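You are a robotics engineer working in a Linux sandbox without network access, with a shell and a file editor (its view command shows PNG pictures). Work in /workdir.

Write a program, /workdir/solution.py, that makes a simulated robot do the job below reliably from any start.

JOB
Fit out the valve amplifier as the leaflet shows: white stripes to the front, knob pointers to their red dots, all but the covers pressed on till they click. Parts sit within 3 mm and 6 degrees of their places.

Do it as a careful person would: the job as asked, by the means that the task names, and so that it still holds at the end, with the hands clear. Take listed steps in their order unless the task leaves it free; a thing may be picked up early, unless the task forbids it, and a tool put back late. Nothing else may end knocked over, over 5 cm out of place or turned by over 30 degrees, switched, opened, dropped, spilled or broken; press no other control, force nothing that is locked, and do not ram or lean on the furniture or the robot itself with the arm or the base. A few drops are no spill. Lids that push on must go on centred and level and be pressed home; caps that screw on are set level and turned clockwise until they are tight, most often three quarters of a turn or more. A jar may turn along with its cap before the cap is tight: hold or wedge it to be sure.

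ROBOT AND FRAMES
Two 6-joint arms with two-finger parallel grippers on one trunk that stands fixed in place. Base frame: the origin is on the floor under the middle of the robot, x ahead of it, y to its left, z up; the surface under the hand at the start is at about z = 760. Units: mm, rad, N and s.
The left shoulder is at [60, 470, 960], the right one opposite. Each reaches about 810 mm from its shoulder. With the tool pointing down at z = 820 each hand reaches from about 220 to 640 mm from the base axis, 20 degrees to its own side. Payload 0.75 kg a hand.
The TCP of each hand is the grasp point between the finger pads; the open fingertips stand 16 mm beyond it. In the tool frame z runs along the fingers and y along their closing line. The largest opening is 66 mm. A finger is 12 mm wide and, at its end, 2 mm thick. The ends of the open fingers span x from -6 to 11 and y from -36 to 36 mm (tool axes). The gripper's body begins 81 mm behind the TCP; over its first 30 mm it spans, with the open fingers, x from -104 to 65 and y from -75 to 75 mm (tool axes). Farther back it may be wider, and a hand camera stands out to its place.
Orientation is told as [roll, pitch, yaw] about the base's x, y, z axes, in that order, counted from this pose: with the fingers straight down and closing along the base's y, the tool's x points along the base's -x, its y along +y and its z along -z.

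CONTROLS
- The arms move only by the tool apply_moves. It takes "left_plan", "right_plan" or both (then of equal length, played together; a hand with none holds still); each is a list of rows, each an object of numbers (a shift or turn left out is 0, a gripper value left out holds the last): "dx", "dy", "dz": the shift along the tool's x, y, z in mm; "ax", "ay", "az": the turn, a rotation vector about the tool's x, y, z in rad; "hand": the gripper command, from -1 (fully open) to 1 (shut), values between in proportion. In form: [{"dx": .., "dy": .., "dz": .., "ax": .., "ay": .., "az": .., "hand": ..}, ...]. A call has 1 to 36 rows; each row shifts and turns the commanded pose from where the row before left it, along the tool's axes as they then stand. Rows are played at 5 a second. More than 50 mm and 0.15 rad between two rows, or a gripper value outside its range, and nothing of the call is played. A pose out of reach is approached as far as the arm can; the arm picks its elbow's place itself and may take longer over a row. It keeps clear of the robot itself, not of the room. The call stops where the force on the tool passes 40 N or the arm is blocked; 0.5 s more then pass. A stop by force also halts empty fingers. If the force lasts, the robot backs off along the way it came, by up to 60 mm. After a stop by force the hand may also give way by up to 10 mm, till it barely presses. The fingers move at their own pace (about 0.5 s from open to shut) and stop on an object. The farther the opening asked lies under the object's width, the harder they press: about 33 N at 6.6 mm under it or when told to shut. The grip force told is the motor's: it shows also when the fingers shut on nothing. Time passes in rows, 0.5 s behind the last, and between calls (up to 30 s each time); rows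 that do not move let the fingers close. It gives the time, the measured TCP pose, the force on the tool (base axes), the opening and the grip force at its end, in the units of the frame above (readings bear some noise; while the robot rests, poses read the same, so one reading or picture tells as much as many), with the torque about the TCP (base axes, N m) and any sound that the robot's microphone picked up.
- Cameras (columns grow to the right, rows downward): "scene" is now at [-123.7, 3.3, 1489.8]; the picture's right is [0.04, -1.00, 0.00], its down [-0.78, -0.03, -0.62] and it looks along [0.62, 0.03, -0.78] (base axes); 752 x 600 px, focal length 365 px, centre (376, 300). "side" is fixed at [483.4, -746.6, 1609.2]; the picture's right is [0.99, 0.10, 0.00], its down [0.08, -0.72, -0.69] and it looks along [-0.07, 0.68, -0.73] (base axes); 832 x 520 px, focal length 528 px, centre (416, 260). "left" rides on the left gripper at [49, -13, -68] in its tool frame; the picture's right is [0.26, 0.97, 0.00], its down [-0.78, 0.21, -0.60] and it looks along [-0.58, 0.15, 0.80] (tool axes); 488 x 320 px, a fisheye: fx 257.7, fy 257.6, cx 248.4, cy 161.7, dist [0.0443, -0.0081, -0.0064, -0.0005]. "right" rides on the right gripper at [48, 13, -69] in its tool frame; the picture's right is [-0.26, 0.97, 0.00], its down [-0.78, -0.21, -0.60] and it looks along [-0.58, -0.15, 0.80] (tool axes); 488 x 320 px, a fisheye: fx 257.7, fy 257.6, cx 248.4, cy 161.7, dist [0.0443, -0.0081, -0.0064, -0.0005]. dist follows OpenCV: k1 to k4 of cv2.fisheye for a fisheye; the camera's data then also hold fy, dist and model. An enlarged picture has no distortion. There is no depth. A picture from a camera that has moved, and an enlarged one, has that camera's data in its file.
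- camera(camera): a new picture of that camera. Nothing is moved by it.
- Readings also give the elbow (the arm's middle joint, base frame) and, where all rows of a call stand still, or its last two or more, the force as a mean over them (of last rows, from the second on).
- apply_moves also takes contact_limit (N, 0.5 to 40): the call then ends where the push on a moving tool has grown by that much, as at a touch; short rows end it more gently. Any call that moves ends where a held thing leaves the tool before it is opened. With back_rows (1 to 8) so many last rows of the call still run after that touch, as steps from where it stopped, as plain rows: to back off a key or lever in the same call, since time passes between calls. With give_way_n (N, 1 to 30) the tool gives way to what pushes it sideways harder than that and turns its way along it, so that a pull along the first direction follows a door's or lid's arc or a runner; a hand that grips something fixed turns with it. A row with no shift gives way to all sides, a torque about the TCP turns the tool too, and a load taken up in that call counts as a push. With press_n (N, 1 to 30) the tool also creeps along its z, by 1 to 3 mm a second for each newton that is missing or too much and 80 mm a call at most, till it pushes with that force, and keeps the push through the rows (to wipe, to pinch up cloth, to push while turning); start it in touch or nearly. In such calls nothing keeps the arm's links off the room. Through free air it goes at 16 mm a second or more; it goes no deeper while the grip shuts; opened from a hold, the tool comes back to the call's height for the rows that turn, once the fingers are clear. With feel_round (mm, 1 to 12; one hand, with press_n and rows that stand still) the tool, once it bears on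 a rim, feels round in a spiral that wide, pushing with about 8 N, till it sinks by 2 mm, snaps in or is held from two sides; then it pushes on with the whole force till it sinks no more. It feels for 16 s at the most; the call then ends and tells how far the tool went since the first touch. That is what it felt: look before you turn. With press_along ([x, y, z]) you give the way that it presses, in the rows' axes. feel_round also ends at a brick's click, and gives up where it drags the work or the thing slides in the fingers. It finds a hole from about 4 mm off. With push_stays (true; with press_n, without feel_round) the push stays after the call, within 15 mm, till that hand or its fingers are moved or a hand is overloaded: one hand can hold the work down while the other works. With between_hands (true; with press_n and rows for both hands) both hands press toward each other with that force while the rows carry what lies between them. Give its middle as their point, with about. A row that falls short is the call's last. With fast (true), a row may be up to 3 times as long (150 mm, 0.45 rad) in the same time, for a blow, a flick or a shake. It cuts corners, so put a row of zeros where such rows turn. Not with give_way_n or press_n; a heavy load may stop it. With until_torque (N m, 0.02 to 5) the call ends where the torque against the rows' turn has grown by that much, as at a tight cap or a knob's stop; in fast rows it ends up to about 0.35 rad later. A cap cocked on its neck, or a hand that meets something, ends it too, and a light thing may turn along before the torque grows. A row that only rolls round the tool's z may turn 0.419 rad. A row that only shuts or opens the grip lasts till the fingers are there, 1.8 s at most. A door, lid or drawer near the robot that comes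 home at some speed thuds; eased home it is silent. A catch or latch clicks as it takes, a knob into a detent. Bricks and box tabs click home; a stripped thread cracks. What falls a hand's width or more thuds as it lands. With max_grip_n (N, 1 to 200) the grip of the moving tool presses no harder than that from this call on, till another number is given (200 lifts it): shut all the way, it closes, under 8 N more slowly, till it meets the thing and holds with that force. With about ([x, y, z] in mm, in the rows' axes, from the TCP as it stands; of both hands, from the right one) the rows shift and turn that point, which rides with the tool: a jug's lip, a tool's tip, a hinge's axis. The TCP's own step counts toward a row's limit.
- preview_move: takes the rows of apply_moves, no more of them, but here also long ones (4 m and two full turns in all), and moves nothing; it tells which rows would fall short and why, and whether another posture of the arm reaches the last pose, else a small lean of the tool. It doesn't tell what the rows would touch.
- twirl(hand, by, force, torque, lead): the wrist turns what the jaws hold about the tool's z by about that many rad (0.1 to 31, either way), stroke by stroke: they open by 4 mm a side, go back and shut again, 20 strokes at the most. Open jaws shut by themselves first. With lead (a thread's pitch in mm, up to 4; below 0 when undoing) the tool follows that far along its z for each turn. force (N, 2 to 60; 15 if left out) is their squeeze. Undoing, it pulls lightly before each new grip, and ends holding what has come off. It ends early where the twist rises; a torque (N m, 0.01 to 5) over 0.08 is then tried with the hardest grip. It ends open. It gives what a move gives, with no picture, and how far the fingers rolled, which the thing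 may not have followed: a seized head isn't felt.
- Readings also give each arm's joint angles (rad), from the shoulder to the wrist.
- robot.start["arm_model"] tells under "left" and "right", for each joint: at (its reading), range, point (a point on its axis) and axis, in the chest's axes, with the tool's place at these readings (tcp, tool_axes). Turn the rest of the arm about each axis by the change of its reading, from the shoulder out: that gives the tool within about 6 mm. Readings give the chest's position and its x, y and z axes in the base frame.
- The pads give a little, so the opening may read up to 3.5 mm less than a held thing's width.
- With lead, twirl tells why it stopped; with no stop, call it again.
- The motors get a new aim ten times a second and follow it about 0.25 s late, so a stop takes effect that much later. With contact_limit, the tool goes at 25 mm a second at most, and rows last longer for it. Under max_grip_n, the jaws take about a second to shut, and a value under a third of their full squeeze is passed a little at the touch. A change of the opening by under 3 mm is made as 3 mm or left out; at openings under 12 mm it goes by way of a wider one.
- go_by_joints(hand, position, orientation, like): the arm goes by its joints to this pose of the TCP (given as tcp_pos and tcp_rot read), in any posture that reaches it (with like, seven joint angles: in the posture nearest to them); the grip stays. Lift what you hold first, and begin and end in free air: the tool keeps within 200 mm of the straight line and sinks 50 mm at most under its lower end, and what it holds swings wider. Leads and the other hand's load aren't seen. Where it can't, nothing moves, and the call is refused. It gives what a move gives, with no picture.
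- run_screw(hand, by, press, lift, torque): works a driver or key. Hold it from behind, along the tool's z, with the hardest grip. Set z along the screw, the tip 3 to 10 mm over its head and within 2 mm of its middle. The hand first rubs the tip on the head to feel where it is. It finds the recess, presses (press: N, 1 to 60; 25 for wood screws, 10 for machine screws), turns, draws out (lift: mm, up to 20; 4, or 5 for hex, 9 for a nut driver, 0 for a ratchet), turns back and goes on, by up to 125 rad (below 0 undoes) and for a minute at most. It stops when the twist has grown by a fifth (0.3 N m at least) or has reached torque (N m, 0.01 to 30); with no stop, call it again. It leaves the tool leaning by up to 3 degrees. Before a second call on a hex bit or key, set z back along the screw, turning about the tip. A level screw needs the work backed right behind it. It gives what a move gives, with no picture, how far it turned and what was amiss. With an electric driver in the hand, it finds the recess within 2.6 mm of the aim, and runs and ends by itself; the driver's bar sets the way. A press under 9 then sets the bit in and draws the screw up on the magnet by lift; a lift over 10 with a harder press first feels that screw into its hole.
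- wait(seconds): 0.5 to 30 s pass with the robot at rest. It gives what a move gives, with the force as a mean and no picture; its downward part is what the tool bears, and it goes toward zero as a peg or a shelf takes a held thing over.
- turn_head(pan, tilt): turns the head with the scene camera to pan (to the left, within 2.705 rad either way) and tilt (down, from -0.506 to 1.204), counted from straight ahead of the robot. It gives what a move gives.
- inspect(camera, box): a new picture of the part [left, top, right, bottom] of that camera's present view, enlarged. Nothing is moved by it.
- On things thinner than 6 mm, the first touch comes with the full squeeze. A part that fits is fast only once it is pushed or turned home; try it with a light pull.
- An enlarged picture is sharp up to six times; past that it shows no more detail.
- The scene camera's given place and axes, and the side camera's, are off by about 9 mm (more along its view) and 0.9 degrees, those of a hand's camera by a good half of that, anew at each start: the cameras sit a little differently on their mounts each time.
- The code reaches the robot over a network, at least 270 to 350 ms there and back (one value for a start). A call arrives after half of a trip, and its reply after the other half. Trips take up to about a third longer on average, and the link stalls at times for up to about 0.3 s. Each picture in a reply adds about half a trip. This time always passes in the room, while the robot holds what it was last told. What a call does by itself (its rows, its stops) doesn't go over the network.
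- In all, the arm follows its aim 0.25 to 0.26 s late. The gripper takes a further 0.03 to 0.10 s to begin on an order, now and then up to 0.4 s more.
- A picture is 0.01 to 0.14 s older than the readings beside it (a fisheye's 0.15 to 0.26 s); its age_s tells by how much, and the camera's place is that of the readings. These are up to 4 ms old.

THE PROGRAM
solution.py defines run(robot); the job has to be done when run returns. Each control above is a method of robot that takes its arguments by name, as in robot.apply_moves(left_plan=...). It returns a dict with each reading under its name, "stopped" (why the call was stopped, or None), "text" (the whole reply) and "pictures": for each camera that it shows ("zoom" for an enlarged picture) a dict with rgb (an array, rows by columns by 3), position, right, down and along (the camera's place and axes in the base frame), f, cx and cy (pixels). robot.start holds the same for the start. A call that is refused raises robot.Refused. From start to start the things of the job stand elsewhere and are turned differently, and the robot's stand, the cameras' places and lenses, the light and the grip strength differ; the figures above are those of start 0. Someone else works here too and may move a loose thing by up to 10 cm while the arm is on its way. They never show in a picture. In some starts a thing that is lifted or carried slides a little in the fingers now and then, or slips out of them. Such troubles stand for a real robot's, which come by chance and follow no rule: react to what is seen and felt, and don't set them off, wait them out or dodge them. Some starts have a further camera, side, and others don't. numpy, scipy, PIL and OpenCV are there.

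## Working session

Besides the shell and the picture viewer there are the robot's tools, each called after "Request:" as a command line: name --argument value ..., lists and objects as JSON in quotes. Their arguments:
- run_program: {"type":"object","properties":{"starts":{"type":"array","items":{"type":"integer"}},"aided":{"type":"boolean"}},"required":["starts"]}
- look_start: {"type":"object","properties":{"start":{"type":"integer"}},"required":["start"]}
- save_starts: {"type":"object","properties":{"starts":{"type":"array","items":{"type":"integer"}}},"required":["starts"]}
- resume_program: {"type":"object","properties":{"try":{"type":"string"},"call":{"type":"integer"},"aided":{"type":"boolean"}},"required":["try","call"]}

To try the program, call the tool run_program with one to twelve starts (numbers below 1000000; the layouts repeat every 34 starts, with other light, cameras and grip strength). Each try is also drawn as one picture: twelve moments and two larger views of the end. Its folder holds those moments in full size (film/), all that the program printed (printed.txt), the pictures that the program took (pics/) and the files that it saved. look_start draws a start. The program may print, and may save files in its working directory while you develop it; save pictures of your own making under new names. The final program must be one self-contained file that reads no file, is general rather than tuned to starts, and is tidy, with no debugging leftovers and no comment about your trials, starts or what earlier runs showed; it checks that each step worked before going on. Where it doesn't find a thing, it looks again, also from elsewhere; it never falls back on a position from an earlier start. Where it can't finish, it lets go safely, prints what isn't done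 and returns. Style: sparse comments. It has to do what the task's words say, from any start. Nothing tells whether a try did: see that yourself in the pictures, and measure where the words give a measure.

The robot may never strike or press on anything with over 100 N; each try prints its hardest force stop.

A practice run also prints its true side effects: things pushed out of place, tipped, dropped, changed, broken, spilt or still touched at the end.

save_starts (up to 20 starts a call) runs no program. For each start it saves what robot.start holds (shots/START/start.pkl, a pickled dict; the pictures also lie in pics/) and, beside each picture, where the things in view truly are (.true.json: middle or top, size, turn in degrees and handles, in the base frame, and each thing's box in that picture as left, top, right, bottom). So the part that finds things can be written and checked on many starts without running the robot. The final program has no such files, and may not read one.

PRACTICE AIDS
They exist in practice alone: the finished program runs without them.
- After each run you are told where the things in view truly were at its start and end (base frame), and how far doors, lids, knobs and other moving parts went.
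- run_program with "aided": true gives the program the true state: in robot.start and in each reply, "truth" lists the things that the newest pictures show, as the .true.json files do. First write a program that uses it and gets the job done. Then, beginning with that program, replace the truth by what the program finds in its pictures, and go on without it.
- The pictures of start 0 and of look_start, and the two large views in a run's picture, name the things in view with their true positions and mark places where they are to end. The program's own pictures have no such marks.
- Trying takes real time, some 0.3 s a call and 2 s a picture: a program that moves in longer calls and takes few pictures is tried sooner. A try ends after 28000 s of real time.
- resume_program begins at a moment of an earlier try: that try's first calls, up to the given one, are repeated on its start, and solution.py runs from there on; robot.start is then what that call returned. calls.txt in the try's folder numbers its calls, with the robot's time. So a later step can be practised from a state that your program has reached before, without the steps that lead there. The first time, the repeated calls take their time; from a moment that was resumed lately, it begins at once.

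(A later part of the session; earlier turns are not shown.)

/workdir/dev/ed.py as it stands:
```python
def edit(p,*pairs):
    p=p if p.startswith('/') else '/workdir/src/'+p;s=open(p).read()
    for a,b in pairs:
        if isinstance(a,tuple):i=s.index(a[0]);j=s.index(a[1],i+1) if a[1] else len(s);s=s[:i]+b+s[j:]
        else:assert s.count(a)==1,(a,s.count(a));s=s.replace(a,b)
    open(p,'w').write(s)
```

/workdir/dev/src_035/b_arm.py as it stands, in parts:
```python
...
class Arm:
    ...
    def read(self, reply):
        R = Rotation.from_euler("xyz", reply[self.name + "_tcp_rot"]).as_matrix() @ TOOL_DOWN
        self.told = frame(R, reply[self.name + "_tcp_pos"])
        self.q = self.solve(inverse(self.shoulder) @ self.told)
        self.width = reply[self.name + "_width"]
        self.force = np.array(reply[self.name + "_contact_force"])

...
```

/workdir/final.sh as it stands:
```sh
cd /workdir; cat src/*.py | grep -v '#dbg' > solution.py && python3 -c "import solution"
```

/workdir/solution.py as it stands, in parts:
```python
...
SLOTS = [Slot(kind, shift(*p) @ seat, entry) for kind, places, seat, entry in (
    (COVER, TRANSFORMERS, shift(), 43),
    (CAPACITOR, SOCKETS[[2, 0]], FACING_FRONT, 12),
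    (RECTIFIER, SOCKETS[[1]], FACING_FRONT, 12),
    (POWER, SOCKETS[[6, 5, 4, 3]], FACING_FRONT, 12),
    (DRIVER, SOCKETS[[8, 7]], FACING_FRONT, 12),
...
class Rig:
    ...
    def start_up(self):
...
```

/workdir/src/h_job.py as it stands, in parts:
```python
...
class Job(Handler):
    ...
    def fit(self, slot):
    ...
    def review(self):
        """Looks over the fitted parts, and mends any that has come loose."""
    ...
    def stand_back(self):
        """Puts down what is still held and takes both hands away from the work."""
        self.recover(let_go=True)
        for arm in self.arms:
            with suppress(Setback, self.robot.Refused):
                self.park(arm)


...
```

```bash
cd /workdir && cat src/g_rig.py
```

```text
# ---------------------------------------------------------------- moving and looking

TABLE_Z = 760.0
PARK = np.array([-0.1, -0.45, 1.9, 0, 1.55, 0])
# Azimuth, tilt and spin of the tool, and its distance from the chassis.
CALIBRATION_VIEWS = ((0, 0.15, 0, 200), (0.6, 0.45, -0.3, 150), (0.2, 0.5, -1.5, 150), (-0.3, 0.75, -2.6, 170),
                     (-0.6, 0.6, -0.6, 130), (-0.7, 0.3, 0.4, 130), (-0.1, 0.5, 1.5, 130), (0, 0.6, 0, 200))


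class Setback(Exception):
    """A step did not work out; the part is tried again."""


class NotFound(Setback):
    """A whole search has not turned up the part."""


class Rig:
    """The robot, with its arms and cameras calibrated against the chassis."""

    def __init__(self, robot):
        self.robot = robot
        self.arms = [Arm(name, robot.start) for name in ("left", "right")]
        self.rng = np.random.default_rng(1)
        self.mats, self.loose, self.fitted = [], [], []
        self.scene = None
        self.clicks, self.popped = 0, False

    def other(self, arm):
        return self.arms[arm is self.arms[0]]

    def things(self, *but):
        return CHASSIS + [s for part in self.mats + self.loose + self.fitted if part not in but for s in part.solids()]

    def obstacles(self, *but):
        return self.things(*but) + BEYOND_WORK_AREA

    def take(self, reply):
        for arm in self.arms:
            arm.read(reply)
        heard = " ".join(line for line in reply["text"].splitlines() if line.startswith("heard"))
        self.clicks += heard.count("snap") + heard.count("click") - heard.count("pop")
        self.popped |= "pop" in heard
        return reply

    @property
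    def clicked(self):
        """Whether more has clicked home than has popped loose since the count began."""
        return self.clicks > 0

    def play(self, arm, rows, **options):
        """Plays the rows, lets the arm come to rest and tells whether they ran to their end."""
        for first in range(0, len(rows), 36):
            reply = self.take(self.robot.apply_moves(**{arm.name + "_plan": rows[first:first + 36]}, **options))
            done = not reply["stopped"] and "out of reach" not in reply["text"]
            if not done:
                for each in self.arms if reply["stopped"] else [arm]:
                    each.restart(each.links(each.q)[-1])
                break
        self.take(self.robot.wait(seconds=0.5))
        return done

    def follow(self, arm, path, free=True, **options):
        done = self.play(arm, arm.rows(arm.aims_along(path)), **options)
        if done and free:
            self.note_servo(arm, path)  #dbg
            arm.track_command()
        return done

    def glide(self, arm, pose, stride=8.0, **options):
        start = arm.pose
        way = nudge_of(inverse(start) @ pose)
        count = int(max(norm(way[:3]) / stride, norm(way[3:]) / 6)) + 2
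        path = arm.joints_for(np.array([start @ nudge(way * (i + 1) / count) for i in range(count)]))
        if abs(np.diff(np.r_[[arm.q], path], axis=0)).max() > 0.6:
            raise Setback("the wrist cannot follow")
        return self.follow(arm, path, **options)

    def settle(self, arm, pose, point=np.zeros(3), within=0.8, weights=(1, 1, 0.5), tries=3):
        """Repeats a short move until this point of the tool is where it should be."""
        for _ in range(tries):
            if norm((apply(arm.pose, point) - apply(pose, point)) * weights) < within:
                break
            self.glide(arm, pose)
        self.say("settled", _, apply(arm.pose, point) - apply(pose, point))  #dbg

    def grip(self, arm, opening):
        self.play(arm, [{"hand": float(1 - 2 * opening / FULL_OPENING)}])

    def body(self, arm):
        load = arm.part.kind.solids(arm.pose @ arm.hold) if arm.part else []
        return gripper_solids(arm.pose, arm.width + 2) + arm_solids(arm, arm.q) + load

    def travel(self, arm, q, keep_out=()):
        load = [s.surface(9) for s in arm.part.kind.solids(arm.hold)] if arm.part else [np.zeros((0, 3))]
        path = route(arm, q, arm.width + 2, [*self.obstacles(), *self.body(self.other(arm)), *keep_out], np.concatenate(load))
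        if path is None:
            raise Setback("no free way")
        if not self.follow(arm, path) or abs(arm.q - q).max() > 0.15:
            raise Setback("the arm was stopped on its way")

    def park(self, *arms):
        for arm in arms:
            if abs(arm.q - PARK).max() > 0.1:
                try:
                    self.travel(arm, PARK)
                except Setback:
                    self.travel(self.other(arm), PARK)
                    self.travel(arm, PARK)

    def look(self, arm=None, at=None, size=None):
        """A picture from this arm's camera or else the scene camera; enlarged if a place and a size are given."""
        lens, name = (arm.lens, arm.name) if arm else (self.scene, "scene")
        if arm:
            lens.pose = arm.pose @ arm.mount
        if at is None:
            picture = self.robot.camera(camera=name)["pictures"][name]
        else:
            half = min(size / 2 / norm(at - lens.pose[:3, 3]) * lens.focal[0], lens.size[1] / 2)
            half = half * (np.ones(2) if arm else lens.size / lens.size[1])
            middle = np.clip(lens.project(at), half, lens.size - half)
            box = [int(edge) for edge in np.r_[middle - half, middle + half]]
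            picture = self.robot.inspect(camera=name, box=box)["pictures"]["zoom"]
        view = View(picture)
        view.pose = lens.pose
        view.camera = name  #dbg
        for each in self.arms:
            hand = gripper_solids(each.pose, each.width + 2)
            view.robot += hand[:1] if each is arm else hand + arm_solids(each, each.q)
        self.note_view(view, picture)  #dbg
        return view

    def start_up(self):
        for arm in self.arms:
            command = arm.links(arm.aims_along([PARK])[0])[-1]
            pose = arm.shoulder @ command
            angles = Rotation.from_matrix(pose[:3, :3] @ TOOL_DOWN).as_euler("xyz")
            self.take(self.robot.go_by_joints(hand=arm.name, position=pose[:3, 3].tolist(), orientation=angles.tolist(),
                                              like=np.insert(PARK, 2, 0).tolist()))
            arm.restart(command)
        to_chassis = self.find_chassis()
        for arm in self.arms:
            arm.base = to_chassis @ arm.shoulder
        for arm in self.arms:
            self.calibrate_arm(arm)

    def find_chassis(self):
        """Locates the scene camera and returns the rough pose of the robot's base."""
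        for pan in (0.0, 0.3, -0.3):
            self.take(self.robot.turn_head(pan=pan, tilt=0.9))
            self.scene = View(self.robot.camera(camera="scene")["pictures"]["scene"])
            ahead = np.array([430, 600 * pan, TABLE_Z + SOCKET_Z])
            match = match_sockets(socket_candidates(self.look(None, ahead, 450), ahead, (200, 290)), 1000)
            if match is None:
                continue
            model, spots = (points[:, :2] @ [1, 1j] for points in match)
            yaw = np.angle(np.vdot(model - model.mean(), spots - spots.mean()))
            origin = spots.mean() - np.exp(1j * yaw) * model.mean()
            to_chassis = inverse(shift(origin.real, origin.imag, TABLE_Z) @ turn(2, yaw))
            self.scene.pose = to_chassis @ self.scene.told
            view = self.look(None, SOCKET_Z * Z, 220)
            if locate_camera(view):
                self.scene.pose = view.pose
                return to_chassis
        raise Setback("the amplifier was not found")

    def calibrate_arm(self, arm):
        base, mount, sightings = arm.base, arm.mount, []
        outward = turn(2, np.arctan2(-base[1, 3], -base[0, 3])) @ turn(1, -np.arange(0, 0.7, 0.05))
        for azimuth, tilt, spin, distance in CALIBRATION_VIEWS:
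            tools = outward @ turn(2, azimuth * arm.side) @ turn(1, PI - tilt) @ turn(2, spin * arm.side)
            sight = (tools @ arm.mount)[:, :3, :3] @ unit(np.array([0, -0.25, 1]))
            distances = np.maximum(distance, 110 / np.maximum(-sight[:, 2:], 0.3))
            postures = arm.joints_for(moved(tools, SOCKET_Z * Z - sight * distances))
            postures = postures[joint_margin(postures) > 0]
            if len(postures) and self.follow(arm, joint_line(arm, arm.q, postures[0])):
                view = self.look(arm)
                if marks := locate_camera(view):
                    sightings.append((arm.q, view, *marks))
                    calibrate(arm, sightings, base, mount)
        self.follow(arm, joint_line(arm, arm.q, PARK))
        self.say("cal", len(sightings), calibrate(arm, sightings, base, mount))  #dbg
        if len(sightings) < 4:
            raise Setback(f"the {arm.name} camera did not see the amplifier")

    def viewpoints(self, arm, points, distance, count, hiding, keep_out):
        """Postures in which the hand's camera sees the points, from sides that differ as much as they can."""
        cameras = shift(*self.rng.choice(points, 9000).T)
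        cameras[:, :3, :3] = Rotation.from_quat(self.rng.normal(size=(9000, 4))).as_matrix()
        cameras = cameras[cameras[:, 2, 2] < -0.5] @ shift(z=-distance) @ turn(0, -0.2)
        q = arm.joints_for(cameras @ inverse(arm.mount))
        q = q[(awkwardness(q) < 1) & (abs(q[:, 3]) < 1.5)][:350]
        q = q[clearance(arm, q, FULL_OPENING, [*self.obstacles(), *keep_out], limit=21) > 20]
        if not len(q):
            return []
        arm.lens.pose = arm.mount
        open_view = np.float32(~covered(arm.lens, gripper_solids(shift(), FULL_OPENING)[:1]))
        cameras = arm.pose_at(q) @ arm.mount
        rays = unit(cameras[:, None, :3, 3] - points)
        seen = lookup(open_view, arm.lens.pixel(apply(inverse(cameras), points)))
        seen *= (distance_to(hiding, points[:, None] + rays[:, :, None] * RAY_STEPS[8:25, None], 2.0) > 1).all(2)
        worth, chosen = seen * np.minimum(norm(rays - unit(self.scene.pose[:3, 3] - points)), 1), []
        for _ in range(count):
            best = worth.sum(1).argmax()
            worth = worth * (1 - seen[best] * (1 - 0.7 * np.minimum(norm(rays - rays[best]), 1)))
            chosen.append(q[best])
        return sorted(chosen, key=lambda posture: posture[5])

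    def look_around(self, arm, points, distance, count, hiding=(), keep_out=(), zoom=()):
        views = []
        self.park(self.other(arm))
        self.grip(arm, FULL_OPENING)
        for q in self.viewpoints(arm, points, distance, count, hiding, keep_out):
            with suppress(Setback):
                self.travel(arm, q, keep_out)
                views.append(self.look(arm, *zoom))
        return views
```

```bash
cd /workdir && sed -n 1,380p src/h_job.py
```

```text
# ---------------------------------------------------------------- keeping track of the parts

# How far to either side the searches look, one after the other: the mats, beyond them, the mats, round the chassis.
SEARCH_ZONES = (290, 500, 290, 120)
ANY_PART = [block(shift(), (-200, 250), (-650, 650), (0, 115))]
FORCES = np.array([8, 16, 23, 29, 35, 41, 46, 51])


def slip_merit(part, fit):
    return fit.share * (fit.count > 40) - 0.04 * (1 - fit.pose[:3, 2] @ part.pose[:3, 2])


def fit_slipped(part, views, solids, pad):
    """Fits a held part that may have swung or slid between the pads."""
    def refit(pose):
        return fit_edges(part.kind, pose, views, solids, pad, (4, 2.4, 4, 3, 10, 3))

    slides = np.r_[11 * circle(YAWS[::4]), 21 * circle(YAWS[::2])]
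    slips = np.r_[turn(1, YAWS), shift(slides[:, 0], 0, slides[:, 1])]
    merit = partial(slip_merit, part)
    poses = [fit.pose for fit in sorted(map(refit, pad @ slips @ inverse(pad) @ part.pose), key=merit)[-5:]]
    poses += [end_for_end(SHIELD, pose) for pose in poses if part.kind is SHIELD]
    return max(map(refit, poses), key=merit)


class Watcher(Rig):
    def __init__(self, robot):
        super().__init__(robot)
        self.reference, self.unfound = None, 0

    def missing(self):
        kinds = [slot.kind for slot in SLOTS]
        for part in self.loose + self.fitted + [arm.part for arm in self.arms if arm.part]:
            kinds.remove(part.kind)
        return kinds

    def overview(self, zone=300):
        self.park(*self.arms)
        return [self.look(None, np.array([10, y, 30.0]), 380) for y in (zone, -zone)]

    def still_there(self, part, views):
        fit = fit_edges(part.kind, part.pose, views, self.things(part), shift(*part.centre), (3, 3, 0.3, 1, 1, 4))
        self.note_still(part, fit)  #dbg
        if fit.count < 50:
            return True
        if fit.share > 0.25 and not part.upright and norm((fit.pose - part.pose)[:3, 3]) > 3:
            part.pose = fit.pose
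        return fit.share > 0.22 and norm((fit.pose - part.pose)[:3, 3]) < 5

    def survey(self, needed):
        """Checks that the loose parts lie where they did, and searches for those that don't."""
        views, whole = self.overview(), self.look()
        self.loose = [part for part in self.loose if self.still_there(part, views)]
        if len(self.missing()) > self.unfound or needed in self.missing():
            if self.reference and all(self.still_there(mat, views) for mat in self.mats):
                self.trace(whole)
            for zone in SEARCH_ZONES:
                if self.missing():
                    self.search(zone)
        self.unfound = len(self.missing())
        if not self.unfound:
            self.reference = whole

    def trace(self, whole):
        """Searches where the scene has changed since all parts were last seen."""
        whole.changed = changes(self.reference, whole)
        for spot in changed_spots(whole, self.things()):
            if self.missing():
                arm, ground = self.arms[int(spot[1] < 0)], plane_grid(spot + 10 * Z, 20, 20).reshape(-1, 3)
                views = [whole, self.look(None, spot, 250)] + self.look_around(arm, ground, 270 - spot[2], 5, self.things(), ANY_PART)
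                self.travel(arm, PARK, ANY_PART)
                self.loose += find_parts(views, self.missing(), self.things(), plane_grid(spot - 15 * Z, 100, CELL))
                self.note_trace(spot, views)  #dbg

    def search(self, zone):
        views = self.overview(zone) + [self.look(None, 30 * Z, 380)]
        for arm in self.arms:
            ground = plane_grid(np.array([0, zone * arm.side, 30]), (175 if zone < 200 else 140, 140), 35).reshape(-1, 3)
            ground = ground[distance_to(CHASSIS, ground) > 0]
            views += self.look_around(arm, ground, 260, 8, self.things(), ANY_PART)
            self.travel(arm, PARK, ANY_PART)
        if zone == SEARCH_ZONES[0]:
            self.mats = [Part(kind, find_mat(kind, side, views, self.things(*self.mats)).pose) for kind, side in ((TRAY, 1), (MAT, -1))]
        self.loose += find_parts(views, self.missing(), self.things(), plane_grid(10 * X, (240, zone + 270), CELL))
        self.note_survey(views)  #dbg

    def track_tray(self, arm, spot):
        """Follows the tray and what lies on it after it may have swung about this spot; tells how far the spot is lifted."""
        tray = self.mats[0]
        views = [self.look(arm), self.look(None, tray.centre, 330)]
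        fits = [fit_edges(TRAY, shift(*spot) @ turn(2, yaw) @ shift(*-spot) @ tray.pose, views, self.things(tray), shift(*spot),
                          (3, 3, 4, 2, 2, 2)) for yaw in 0.06 * np.arange(-4, 5)]
        fit = max(fits, key=lambda each: each.share)
        lift = apply(fit.pose @ inverse(tray.pose), spot)[2] - spot[2]
        self.say("tray", fit.share, fit.count, nudge_of(inverse(tray.pose) @ fit.pose), lift, arm.force)  #dbg
        if fit.share < 0.25:
            return 0.0
        motion = shift(*fit.pose[:2, 3]) @ turn(2, np.arctan2(fit.pose[1, 0], fit.pose[0, 0])) @ inverse(tray.pose)
        for each in [part for part in self.loose if tray.solids()[0].distance(part.centre * [1, 1, 0] + Z) < 0] + [tray]:
            each.pose = motion @ each.pose
        return lift

    def study(self, part):
        """Looks at a lying part from nearby, to tell its ends apart and to find its mark."""
        arm, solids = self.arms[int(part.centre[1] < 0)], self.things(part)
        views = [self.look(None, part.centre, 200)]
        views[0].slack = 2.0
        axis = apply(part.pose, np.linspace(0, part.kind.length, 5)[:, None] * Z)
        views += self.look_around(arm, axis, 160, 4, solids, zoom=(part.centre, part.kind.length + 70))
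        sighting = polish(part.kind, part.pose, views, solids)
        self.note_fit(part, sighting.fit, views)  #dbg
        if sighting.fit.share < 0.25:
            self.loose.remove(part)
            raise Setback("the part is no longer there")
        part.forget_mark()
        adopt_fit(part, sighting.fit, solids)
        self.say("study", sighting.score, part.keyed, part.closed_end)  #dbg

    def measure(self, part, cameras, axes, spread):
        """Fits the part to new pictures; cameras maps each arm (None: the scene) to how far it may be off.

        Tells whether its mark was seen, or None if the part wasn't.
        """
        views = []
        for arm, slack in cameras.items():
            views.append(self.look(arm, part.centre, 0.6 * part.kind.length + 60 if arm else 200))
            views[-1].slack = slack
        solids, fits, least = self.things(part), [], 0.54 if part.kind is COVER else 0.32
        for wider in (1, 2.5, 4):
            if not fits or fits[-1].share < least + 0.06:
                fits.append(fit_edges(part.kind, part.pose, views, solids, axes, wider * np.array(spread)))
        fit = fits[np.argmax([each.share - 0.03 * i for i, each in enumerate(fits)])]
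        if fit.share < least + 0.24 and any(arm.part is part for arm in self.arms):
            slipped = fit_slipped(part, views, solids, axes)
            fit = slipped if slip_merit(part, slipped) > max(0.34, fit.share + 0.06) else fit
        self.note_fit(part, fit, views)  #dbg
        return adopt_fit(part, fit, solids) if fit.share > least else None

    def holding(self, arm, kind):
        return abs(arm.width + 1.5 - 2 * kind.radius) < 3.5 or kind is RECTIFIER and 26 < arm.width < 36

    def check_hold(self, arm, trust_scene=False):
        """Measures how the part lies in the hand; tells whether its mark was seen."""
        part = arm.part
        if not self.holding(arm, part.kind):
            raise Setback("the part slipped out")
        part.pose = arm.pose @ arm.hold
        cameras = {arm: 0.8, None: 0.2} if trust_scene else {arm: 0.3, None: 1.5}
        marked = self.measure(part, cameras, arm.pose @ PAD, (2, 1.2, 2, 1.5, 5, 1.5))
        if marked is None:
            raise Setback("the part is not where the hand took it")
        arm.hold = inverse(arm.pose) @ part.pose
        return marked


# ---------------------------------------------------------------- handling the parts

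def axis_change(kind, before, after):
    """The least motion that takes a part from one pose to another, ignoring a round part's spin."""
    if kind is COVER:
        return after @ inverse(before)
    swing = Rotation.from_rotvec(np.cross(before[:3, 2], after[:3, 2])).as_matrix()
    return frame(swing, after[:3, 3] - swing @ before[:3, 3])


def far_apart(a, b):
    change = nudge_of(inverse(a) @ b)
    return norm(change[:3]) > 15 or norm(change[3:]) > 20


def centred(kind, hold):
    """The pose that a part takes in the tool's frame as the fingers shut on it."""
    pivot = apply(hold, apply(inverse(hold), PAD[:3, 3]) * Z)
    if kind is COVER:
        face = hold[:3, abs(hold[1, :3]).argmax()]
        swing = np.cross(face * np.sign(face[1]), Y)
    else:
        swing = np.cross(hold[:3, 2], unit(hold[:3, 2] * [1, 0, 1]))
    return shift(*pivot * [1, 0, 1]) @ nudge(np.r_[0, 0, 0, 100 * swing]) @ shift(*-pivot) @ hold


def top_of(part):
    return max(solid.surface(6)[:, 2].max() for solid in part.solids())


class Handler(Watcher):
    def grasp(self, arm, part, grasp):
        """Comes down on a part that stands or lies free, and shuts the fingers on it."""
        solids = self.obstacles(part)
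        purpose = min(("pick", "tight pick"), key=lambda each: pick_costs(arm, part, grasp[None], solids, each)[0])
        tool, before = part.pose @ grasp, part.pose
        up, over = way_out(tool), top_of(part) - tool[2, 3]
        self.park(self.other(arm))
        self.grip(arm, opening_for(part.kind, purpose))
        self.travel(arm, arm.joints_for(moved(tool, up * max(35, over + 28))))
        spread = (3, 3, 1, 1, 1, 5) if part.upright else (3, 3, 1, 3, 3, 6)
        gone = self.measure(part, {arm: 0.1, None: 2.0}, shift(*part.centre), spread) is None
        planned, tool = tool, axis_change(part.kind, before, part.pose) @ tool
        if gone or norm((tool - planned)[:3, 3]) > 12:
            self.loose = [each for each in self.loose if each is not part]
            raise Setback("the part is no longer there")
        if norm((tool - planned)[:3, 3]) > 6:
            raise Setback("the part has moved")
        self.glide(arm, moved(tool, up * max(12, over + 19)))
        untouched = self.glide(arm, tool, 6, free=False, contact_limit=18) and arm.force[2] < 8
        self.say("pick", purpose, nudge_of(inverse(tool) @ arm.pose), arm.force)  #dbg
        if untouched:
            self.settle(arm, tool, within=1.3)
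        if norm((arm.pose - tool)[:3, 3]) < 6:
            self.grip(arm, 0)
        self.say("width", arm.width)  #dbg
        if not self.holding(arm, part.kind):
            part.failures += 1
            self.grip(arm, opening_for(part.kind, purpose))
            self.glide(arm, moved(arm.pose, 45 * up))
            raise Setback("the grasp failed")
        self.loose, self.fitted = ([each for each in parts if each is not part] for parts in (self.loose, self.fitted))
        arm.part, arm.hold = part, centred(part.kind, inverse(arm.pose) @ part.pose)

    def work_loose(self, arm):
        """Wobbles a wedged part under a light pull, until it rises without the tray."""
        start, foot = arm.pose, arm.part.pose[:3, 3]
        steps = np.arange(1, 36)
        leans = np.minimum(np.minimum(steps, 35 - steps) / 3, 1)
        for count in range(1, 17):
            raised = shift(z=min(1 + 3 * count, 15))
            self.follow(arm, arm.joints_for(raised @ wobble(foot, (-1) ** count * steps * PI / 6, leans) @ start), free=False)
            trial = count >= 5 and count % 2
            if trial:
                self.glide(arm, shift(z=25) @ start, 3, free=False)
            self.say("wobble", count, (arm.pose - start)[:3, 3], arm.width)  #dbg
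            if self.track_tray(arm, foot) < 3 and trial and arm.force[2] > -7.5 or not self.holding(arm, arm.part.kind):
                return
        self.glide(arm, shift(z=8) @ start, 3, free=False)
        self.release(arm, self.loose)
        raise Setback("the part is stuck in the tray")

    def pick(self, arm, part, grasp):
        self.grasp(arm, part, grasp)
        if wedged(part, self.mats[0]):
            self.work_loose(arm)
        self.glide(arm, moved(arm.pose, 30 * way_out(arm.pose)), 6)
        self.check_hold(arm)

    def flanks(self, part):
        return self.things(part, *self.mats, *(each for each in self.loose if each.upright))

    def shove(self, arm, part, start):
        """Slides a lying part along its axis with the shut fingers."""
        tool, way = part.pose @ start, shove_way(part, 1 if start[2, 3] < part.kind.length / 2 else -1, self.flanks(part))
        self.park(self.other(arm))
        self.grip(arm, 0)
        self.travel(arm, arm.joints_for(moved(tool, 50 * way_out(tool))))
        if self.glide(arm, tool, 6, free=False, contact_limit=18):
            self.glide(arm, moved(tool, way + (RUN_UP - 5) * unit(way)), 4, free=False, contact_limit=18)
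        gone = (arm.pose - tool)[:3, 3] @ unit(way)
        self.say("SHOVE", part.kind.name, part.centre, way, gone, tool[:3, 2], tool[:3, 1], arm.force)  #dbg
        part.pose = moved(part.pose, max(gone - (RUN_UP - 5), 0) * unit(way))
        part.failures = 0
        self.glide(arm, moved(tool, max(gone - 12, 0) * unit(way)), 4)
        self.glide(arm, moved(arm.pose, 45 * way_out(tool)))

    def release(self, arm, among):
        part = arm.part
        arm.part, part.pose = None, arm.pose @ arm.hold
        among.append(part)
        self.grip(arm, opening_for(part.kind, "place"))
        self.glide(arm, moved(arm.pose, max(30, top_of(part) - arm.pose[2, 3] + 28) * way_out(arm.pose)))

    def hand_over(self, giver, grasp, meeting):
        part, taker = giver.part, self.other(giver)
        opening = opening_for(part.kind, "handover")
        self.park(taker)
        self.travel(giver, giver.joints_for(meeting @ inverse(giver.hold)))
        self.grip(taker, opening)
        self.travel(taker, taker.joints_for(meeting @ grasp @ shift(z=-STAND_OFF)))
        part.pose = giver.pose @ giver.hold
        if not self.holding(giver, part.kind):
            raise Setback("the part slipped out")
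        if self.measure(part, {taker: 0.1, giver: 1.5, None: 1.5}, giver.pose @ PAD, (2, 2, 2, 2, 5, 2)) is None:
            raise Setback("the part is not where the hand took it")
        giver.hold = inverse(giver.pose) @ part.pose
        tool = axis_change(part.kind, meeting, part.pose) @ meeting @ grasp
        if far_apart(tool, meeting @ grasp):
            raise Setback("the part sits in the hand otherwise than planned")
        self.glide(taker, tool @ shift(z=-28))
        self.glide(taker, tool, 6, free=False, contact_limit=22)
        self.say("meet", nudge_of(inverse(tool) @ taker.pose))  #dbg
        if norm((taker.pose - tool)[:3, 3]) < 7:
            self.settle(taker, tool, within=1.3, weights=1, tries=2)
            self.grip(taker, 0)
        self.say("widths", giver.width, taker.width)  #dbg
        keeper, leaver = (taker, giver) if self.holding(taker, part.kind) else (giver, taker)
        hold = centred(part.kind, inverse(keeper.pose) @ giver.pose @ giver.hold)
        keeper.part, keeper.hold, leaver.part = part, hold, None
        self.grip(leaver, opening)
        self.glide(leaver, leaver.pose @ shift(z=-STAND_OFF))
        self.park(leaver)
        self.check_hold(keeper)

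    def lower(self, arm, slot, blind=False):
        """Lowers the held part into a slot, feeling for the way in; tells whether its mark was seen last."""
        def tool(height):
            return shift(*offset[:2], height) @ slot.pose @ inverse(arm.hold)

        def sunk():
            return (arm.pose @ arm.hold - slot.pose)[2, 3] < slot.entry - 2.7

        offsets = np.r_[np.zeros((2, 3)), 1.5 * circle(np.arange(6) * PI / 3), 3 * circle(np.arange(8) * PI / 4)]
        offset, marked = offsets[0], False
        self.park(self.other(arm))
        self.travel(arm, arm.joints_for(tool(slot.entry + 16)))
        self.clicks = 0
        for attempt, offset in enumerate(offsets):
            if attempt in (0, 1, 2, 8) and not blind:
                marked = self.check_hold(arm, trust_scene=abs(slot.pose[1, 3]) < 135)
                if far_apart(arm.pose, tool(slot.entry + 16)) or joint_margin(arm.joints_for(tool(0))) < -0.05:
                    raise Setback("the part sits in the hand otherwise than planned")
            if blind and not slot.entry:
                break
            self.glide(arm, tool(slot.entry + 6), 5)
            self.settle(arm, tool(slot.entry + 3), arm.hold[:3, 3], within=0.7, weights=(1, 1, 0.3), tries=4)
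            if not slot.entry:
                break
            self.glide(arm, tool(slot.entry - 4.5), 2.5, free=False)
            self.say("probe", attempt, nudge_of(inverse(shift(z=slot.entry) @ slot.pose) @ arm.pose @ arm.hold), arm.force)  #dbg
            if not sunk():
                self.press(arm, arm.hold[:3, 3], (3,))
            if sunk():
                break
            self.glide(arm, tool(slot.entry + 14), 5)
        else:
            slot.missed_by.append(arm)
            raise Setback("it would not go in")
        if slot.kind is SHIELD and slot.entry and self.glide(arm, tool(6), 4, free=False, contact_limit=20):
            self.settle(arm, tool(5), arm.hold[:3, 3], within=0.7, weights=(1, 1, 0.1), tries=4)
        self.glide(arm, tool(1 if slot.entry else 0), 4, free=False, contact_limit=20)
        self.say("down", nudge_of(inverse(slot.pose) @ arm.pose @ arm.hold), arm.force)  #dbg
        return marked

    def press(self, arm, point, forces=FORCES):
        """Pushes this point of the tool straight down (or pulls it up) with growing force, until a click or pop."""
        start, trim, clicked = arm.pose, 0, self.clicked
        for force in forces:
            q = arm.joints_for(shift(z=arm.pose[2, 3] - start[2, 3]) @ start)
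            trim = trim + 0.6 * (q - arm.q)
            load = arm.load_from(q, point, force * Z)
            arm.heading = np.clip(-load / 0.3, -1, 1)
            done = self.play(arm, arm.rows(np.linspace(arm.aim, q + trim - arm.lag(q, load), 4)[1:]))
            self.note_press(arm, force, start)  #dbg
            if self.clicked != clicked or not done or norm(arm.force) > 35 or norm((arm.pose - start)[:3, 3] * [1, 1, 0.6]) > 4:
                break
        arm.heading = np.zeros(6)
        self.play(arm, arm.rows(np.linspace(arm.aim, arm.q - arm.lag(arm.q), 4)[1:]))

    def push_home(self, part):
        """Presses on the top of a part that stands in its place."""
        opening = 22 if part.kind is SHIELD else 13
        tilts = np.repeat([0, 0.12, -0.12, 0.25, -0.25], 24)
        tools = (shift(*part.pose[:2, 3], top_of(part)) @ turn(2, np.arange(120) * PI / 12) @ turn(1, PI + tilts)
                 @ shift(*-FINGERTIPS))
        costs = np.array([access_costs(arm, tools, 25, opening, self.obstacles(part)) + 20 * abs(tilts)
                          + norm(arm.base[:2, 3] - part.centre[:2]) / 200 for arm in self.arms])
        if costs.min() == np.inf:
            raise Setback("its top is out of reach")
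        arm, tool = self.arms[costs.min(1).argmin()], tools[costs.min(0).argmin()]
        self.grip(arm, opening)
        self.travel(arm, arm.joints_for(moved(tool, 25 * Z)))
        self.settle(arm, moved(tool, 5 * Z), FINGERTIPS, weights=(1, 1, 0.3))
        self.glide(arm, tool, 2.5, free=False)
        self.press(arm, FINGERTIPS)
        self.glide(arm, moved(tool, 30 * Z))

    def take_hold(self, part, wanted):
        """Grasps a part that stands in its place; tells the arm, and how much of the wanted turn it has room for."""
        solids = self.obstacles(part)
        options = {arm: pick_options(arm, part, solids) for arm in self.arms}
        for angle in wanted * 0.7 ** np.arange(6):
            choices = []
            for arm, (poses, costs) in options.items():
```

```bash
cd /workdir && sed -n 380,700p src/h_job.py
```

```text
            for arm, (poses, costs) in options.items():
                costs = costs + 10 * (1 + poses[:, 2, 2])
                for share in (0.25, 0.5, 0.75, 1):
                    turned = turn(2, share * angle) @ poses
                    costs += pick_costs(arm, part, turned, solids, "place") / 4
                    costs[abs(arm.joints_for(part.pose @ turned) - arm.joints_for(part.pose @ poses)).max(1) > 2.5] = np.inf
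                choices += [(cost, arm, pose) for cost, pose in zip(costs, poses) if cost < np.inf]
            if choices:
                _, arm, grasp = min(choices, key=lambda choice: choice[0])
                self.grasp(arm, part, grasp)
                return arm, angle
        raise Setback("there is no room to turn it")

    def pull_off(self, part, slot):
        arm, _ = self.take_hold(part, 0)
        start, self.clicks = arm.pose, 1
        self.press(arm, arm.hold[:3, 3], -FORCES)
        if self.clicked:
            arm.hold = inverse(arm.pose) @ part.pose
            self.release(arm, self.fitted)
        else:
            self.glide(arm, moved(start, (slot.entry + 16) * Z), 4)

    def twist(self, part, angle):
        arm, angle = self.take_hold(part, angle)
        self.say("TWIST", arm.name, np.degrees(angle))  #dbg
        turns = turn(2, np.linspace(0, angle, int(abs(angle) / 0.06) + 3)[1:])
        self.follow(arm, arm.joints_for(arm.pose @ arm.hold @ turns @ inverse(arm.hold)), free=False)
        self.release(arm, self.fitted)

    def set_aside(self, arm, keep_free=(), blind=False):
        _, slot = resting_place(arm, arm.part.kind, inverse(arm.hold), self.mats, self.obstacles(), keep_free)
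        if slot is None:
            raise Setback("there is no room to put the part down")
        self.say("ASIDE", arm.part.kind.name, slot.pose[:3, 3], slot.entry)  #dbg
        self.lower(arm, slot, blind)
        self.release(arm, self.loose)


def yaw_error(part, slot):
    turned = inverse(slot.pose) @ part.pose
    return 0.0 if part.kind in (COVER, SHIELD) else np.arctan2(turned[1, 0], turned[0, 0])


# ---------------------------------------------------------------- the job

ATTEMPTS = 12
SEARCHES = 3


class Job(Handler):
    def __init__(self, robot):
        super().__init__(robot)
        self.done = {}

    def planner(self, slot):
        return Planner(self.arms, slot, self.obstacles(), self.scene.pose[:3, 3], self.rng)

    def holder(self):
        return next((arm for arm in self.arms if arm.part), None)

    def cornered(self, part):
        """Whether the part lies so close to the chassis that it has to be slid out first."""
        if part.upright or part.centre[2] > DECK_Z or distance_to(CHASSIS, part.centre) > part.kind.radius + 16:
            return False
        solids = self.obstacles(*self.loose)
        return part.failures > 1 or all(pick_options(arm, part, solids).costs.min(initial=np.inf) > 14 for arm in self.arms)

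    def options(self, part, *without, shoving=False):
        find = wobble_options if wedged(part, self.mats[0]) else pick_options
        if shoving or self.cornered(part):
            find = partial(shove_options, flanks=self.flanks(part))
        return {arm: start for arm in self.arms if len((start := find(arm, part, self.obstacles(part, *without))).costs)}

    def choose(self, slot):
        """The loose part that suits this slot best, as against the last slot of its kind."""
        planners = [self.planner(slot), self.planner([each for each in SLOTS if each.kind is slot.kind][-1])]

        def rank(part):
            starts = self.options(part)
            here, there = (min((min(planner.direct(arm, start).cost, start.costs.min() + 8) for arm, start in starts.items()),
                               default=500) for planner in planners)
            return here - 0.8 * there + 3 * part.failures - 10 * teetering(part, self.mats)

        parts = [part for part in self.loose if part.kind is slot.kind]
        if not parts:
            raise NotFound("the part was not found")
        return min(parts, key=rank)

    def move_aside(self, part, starts, keep_free=()):
        """Takes a loose part to a free place; tells whether there is one."""
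        keep_free, solids = [*keep_free, *part.solids()], self.obstacles(part)
        choices = [(cost + resting_place(arm, part.kind, grasp, self.mats, solids, keep_free)[0], arm, grasp)
                   for arm, start in starts.items() for grasp, cost in zip(*shortlist(start, 4, self.rng))]
        cost, arm, grasp = min(choices, key=lambda choice: choice[0])
        part.failures += 1
        if cost < np.inf:
            self.pick(arm, part, grasp)
            self.set_aside(arm, keep_free)
        return cost < np.inf

    def blockers(self, part, waiting):
        """The least groups of neighbours that keep the fingers from the part, each with the options that it hides."""
        near = [each for each in self.loose if each not in waiting and norm(each.centre - part.centre) < 110]
        groups = {}
        for count in (1, 2, 3):
            for group in map(frozenset, combinations(near, count)):
                if not any(known < group for known in groups) and (starts := self.options(part, *group)):
                    groups[group] = starts
        return groups

    def make_room(self, part, *waiting):
        """Takes away a neighbour that keeps the fingers from the part, or slides the two apart; tells whether it could."""
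        groups, choices = self.blockers(part, (part, *waiting)), []
        blockers = [each for each in self.loose if any(each in group for group in groups)]
        free = {each: starts for each in blockers if not self.cornered(each) and (starts := self.options(each))}
        for group, starts in groups.items():
            cost, _, grasp = cheapest(starts)
            cost += 6 / sum(len(start.costs) for start in starts.values()) + 20 * len(group) + 40 * len(group - free.keys())
            cost += sum(3 * each.failures + 4 * (not each.upright) + 6 * wedged(each, self.mats[0]) for each in group)
            choices += [(cost + cheapest(free[each])[0], each, part.pose @ grasp) for each in free if each in group]
        for _, blocker, tool in sorted(choices, key=lambda choice: choice[0]):
            needed = [s for rise in (0, 15) for s in gripper_solids(moved(tool, rise * way_out(tool)), 2 * part.kind.radius, 13)]
            self.say("BLOCKER", blocker.kind.name, blocker.centre)  #dbg
            if self.move_aside(blocker, free[blocker], needed):
                return True
        if any(self.make_room(each, part, *waiting) for each in blockers if each not in free):
            return True
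        shoves = [(*cheapest(starts), each) for each in [part] + blockers
                  if not waiting and not each.upright and (starts := self.options(each, shoving=True))]
        if shoves:
            _, arm, start, each = min(shoves, key=lambda shove: shove[0])
            self.shove(arm, each, start)
        return bool(shoves)

    def secure(self, wanted):
        """Moves a part that would roll off the mat as the wanted one is taken; tells whether there was one."""
        for part in self.loose:
            beside = part is not wanted and part.centre[1] * wanted.centre[1] > 0
            if beside and part.failures < 2 and teetering(part, self.mats) and self.options(part):
                self.study(part)
                if starts := self.options(part):
                    self.move_aside(part, starts)
                return True
        return False

    def fetch(self, slot):
        """Picks up a part for the slot, after clearing the way to it."""
        for _ in range(7):
            self.survey(slot.kind)
            part = self.choose(slot)
            if self.secure(part):
                continue
            if not part.upright:
                self.study(part)
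            starts = self.options(part)
            if not starts:
                if self.make_room(part):
                    continue
                break
            _, arm, grasp = cheapest(starts)
            if self.cornered(part):
                self.shove(arm, part, grasp)
                continue
            plan = self.planner(slot).plan(starts, part.keyed)
            if plan.cost < (14 if part.kind is KNOB else np.inf):
                self.note_plan(part, plan)  #dbg
                arm, grasp = plan.arm, plan.grasps[0]
            return self.pick(arm, part, grasp)
        raise Setback("the fingers cannot get at the part")

    def deliver(self, slot):
        """Brings the held part into the slot, or puts it down where that is the way to a better grasp."""
        planner, part = self.planner(slot), self.holder().part
        for _ in range(6):
            arm = self.holder()
            for _ in range(3):
                if not part.keyed and (q := planner.showing(arm, inverse(arm.hold))) is not None:
                    self.travel(arm, q)
                    self.check_hold(arm)
            held = inverse(arm.hold)[None]
            plan = planner.plan({arm: Grasps(held, np.zeros(1))}, part.keyed)
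            if part.kind is KNOB and part.keyed and plan.cost > 10:
                cost, spot = planner.stopover(arm, held[0], self.mats)
                if cost < plan.cost:
                    self.say("STOPOVER", cost, plan.cost, spot.pose[:3, 3])  #dbg
                    self.lower(arm, spot)
                    return self.release(arm, self.loose)
            if plan.cost == np.inf:
                break
            self.note_plan(part, plan)  #dbg
            if plan.meeting is not None:
                self.hand_over(arm, plan.grasps[1], plan.meeting)
                continue
            seat = copy(slot)
            seat.pose = seatings(slot)[0][planner.place_costs(arm, held).argmin()]
            marked = self.lower(arm, seat)
            if part.kind in (COVER, KNOB) or not marked:
                self.press(arm, arm.hold[:3, 3], (4,))
            elif not self.clicked:
                self.press(arm, arm.hold[:3, 3])
            return self.release(arm, self.fitted)
        self.set_aside(self.holder())

    def look_at_seat(self, part, slot):
        self.park(*self.arms)
        part.pose = slot.pose @ turn(2, yaw_error(part, slot))
        return self.measure(part, {None: 0.1}, slot.pose, (0.4, 0.4, 2, 0.5, 0.5, 1))

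    def finish(self, part, slot):
        """Looks at the part in its place, and turns and presses it until it sits right."""
        twists = pushes = 0
        for _ in range(14):
            marked = self.look_at_seat(part, slot)
            offset, error = (part.pose - slot.pose)[:3, 3], yaw_error(part, slot)
            self.say("CHECK", part.kind.name, marked, self.clicked, offset, np.degrees(error))  #dbg
            if marked is None or norm(offset[:2]) > 3:
                self.fitted.remove(part)
                raise Setback("the part is not in its place")
            fast = self.clicked or part.kind is COVER or pushes > 1 and offset[2] < 1.3
            if fast and abs(error) > np.radians(4.6):
                self.pull_off(part, slot)
                raise Setback("the part clicked home askew")
            if fast and part.kind is SHIELD and self.popped and not self.clicked:
                self.mend_under(part, slot)
                raise Setback("the valve under it came loose")
            if not fast and twists < 4 and (not marked or abs(error) > np.radians(2 + 0.4 * twists)):
                self.twist(part, -np.clip(error, -1.7, 1.7))
                twists += abs(error) < 0.3
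            elif not fast or offset[2] > 2:
                self.push_home(part)
                pushes += 1
            else:
                return
        raise Setback("the part does not sit right")

    def mend_under(self, shield, slot):
        """Takes a shield off again and presses home the valve that it hid."""
        self.pull_off(shield, slot)
        if self.holder():
            self.set_aside(self.holder())
            self.refit(min(self.done, key=lambda each: norm((each.pose - slot.pose)[:2, 3])))

    def recover(self, let_go):
        for arm in self.arms:
            if arm.part and not self.holding(arm, arm.part.kind):
                arm.part = None
        for blind in (False, True):
            if let_go and self.holder():
                with suppress(Setback, self.robot.Refused):
                    self.set_aside(self.holder(), blind=blind)

    def fit(self, slot):
        part, trouble, searches = self.done.pop(slot, None), "no way to its place was found", 0
        for attempt in range(1, ATTEMPTS + 1):
            try:
                if part not in self.fitted:
                    if self.holder() and self.holder().part.kind is not slot.kind:
                        self.set_aside(self.holder())
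                    if not self.holder():
                        self.fetch(slot)
                    part = self.holder().part
                    self.deliver(slot)
                if part in self.fitted:
                    self.finish(part, slot)
                    self.done[slot] = part
                    return
            except (Setback, self.robot.Refused) as setback:
                trouble = str(setback)
                self.say("SETBACK", slot.kind.name, trouble)  #dbg
                self.recover(let_go=attempt % 3 == 0)
                searches = searches + 1 if isinstance(setback, NotFound) else 0
                if searches == SEARCHES:
                    break
        raise Setback(f"{slot.kind.name}: {trouble}")

    def refit(self, slot):
        self.clicks = 0
        self.fit(slot)

    def review(self):
        """Looks over the fitted parts, and mends any that has come loose."""
        self.popped = False
        for slot, part in list(self.done.items()):
            if part.kind is DRIVER and distance_to(self.things(part), part.centre) < 0:
                continue
            height = part.pose[2, 3]
            gone = self.look_at_seat(part, slot) is None
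            self.say("FINAL", part.kind.name, gone, (part.pose - slot.pose)[:3, 3], np.degrees(yaw_error(part, slot)), part.pose[2, 3] - height)  #dbg
            if gone or part.pose[2, 3] > height + 0.7 or abs(yaw_error(part, slot)) > np.radians(5.2):
                self.refit(slot)

    def stand_back(self):
        """Puts down what is still held and takes both hands away from the work."""
        self.recover(let_go=True)
        for arm in self.arms:
            with suppress(Setback, self.robot.Refused):
                self.park(arm)


def run(robot):
    job = Job(robot)
    try:
        job.start_up()
    except (Setback, robot.Refused) as setback:
        print(f"Nothing is fitted: {setback}.")
        return
    try:
        for slot in SLOTS:
            job.fit(slot)
            if job.popped or slot is SLOTS[-1]:
                job.review()
    except (Setback, robot.Refused) as setback:
        print(f"Stopped at the {setback}. Not fitted: {', '.join(slot.kind.name for slot in SLOTS if slot not in job.done)}.")
    job.stand_back()
```

```bash
cd /workdir && python3 - <<'EOF'
exec(open('dev/ed.py').read())
import inspect
print(open('dev/ed.py').read())
EOF
```

```text
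def edit(p,*pairs):
    p=p if p.startswith('/') else '/workdir/src/'+p;s=open(p).read()
    for a,b in pairs:
        if isinstance(a,tuple):i=s.index(a[0]);j=s.index(a[1],i+1) if a[1] else len(s);s=s[:i]+b+s[j:]
        else:assert s.count(a)==1,(a,s.count(a));s=s.replace(a,b)
    open(p,'w').write(s)
```

```bash
cd /workdir && python3 - <<'EOF'
exec(open('dev/ed.py').read())
edit('h_job.py',
("            trial = count >= 5 and count % 2\n            if trial:\n","            lifting = count >= 5 and count % 2\n            if lifting:\n"),
("< 3 and trial and","< 3 and lifting and"),
(("def run(robot):",None),'''def run(robot):
    job = Job(robot)
    try:
        job.start_up()
    except (Setback, robot.Refused) as setback:
        print(f"Nothing is fitted: {setback}.")
        return
    try:
        for slot in SLOTS:
            job.fit(slot)
            if job.popped or slot is SLOTS[-1]:
                job.review()
    except Exception as trouble:
        print(f"Stopped ({trouble}). Not fitted: {', '.join(slot.kind.name for slot in SLOTS if slot not in job.done)}.")
    job.stand_back()
'''))
EOF
sh final.sh && tail -32 solution.py && grep -n -E "self\.say|note_|#dbg" solution.py; cp solution.py dev/final_candidate_1.py
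```

```text
        self.popped = False
        for slot, part in list(self.done.items()):
            if part.kind is DRIVER and distance_to(self.things(part), part.centre) < 0:
                continue
            height = part.pose[2, 3]
            gone = self.look_at_seat(part, slot) is None
            if gone or part.pose[2, 3] > height + 0.7 or abs(yaw_error(part, slot)) > np.radians(5.2):
                self.refit(slot)

    def stand_back(self):
        """Puts down what is still held and takes both hands away from the work."""
        self.recover(let_go=True)
        for arm in self.arms:
            with suppress(Setback, self.robot.Refused):
                self.park(arm)


def run(robot):
    job = Job(robot)
    try:
        job.start_up()
    except (Setback, robot.Refused) as setback:
        print(f"Nothing is fitted: {setback}.")
        return
    try:
        for slot in SLOTS:
            job.fit(slot)
            if job.popped or slot is SLOTS[-1]:
                job.review()
    except Exception as trouble:
        print(f"Stopped ({trouble}). Not fitted: {', '.join(slot.kind.name for slot in SLOTS if slot not in job.done)}.")
    job.stand_back()
```

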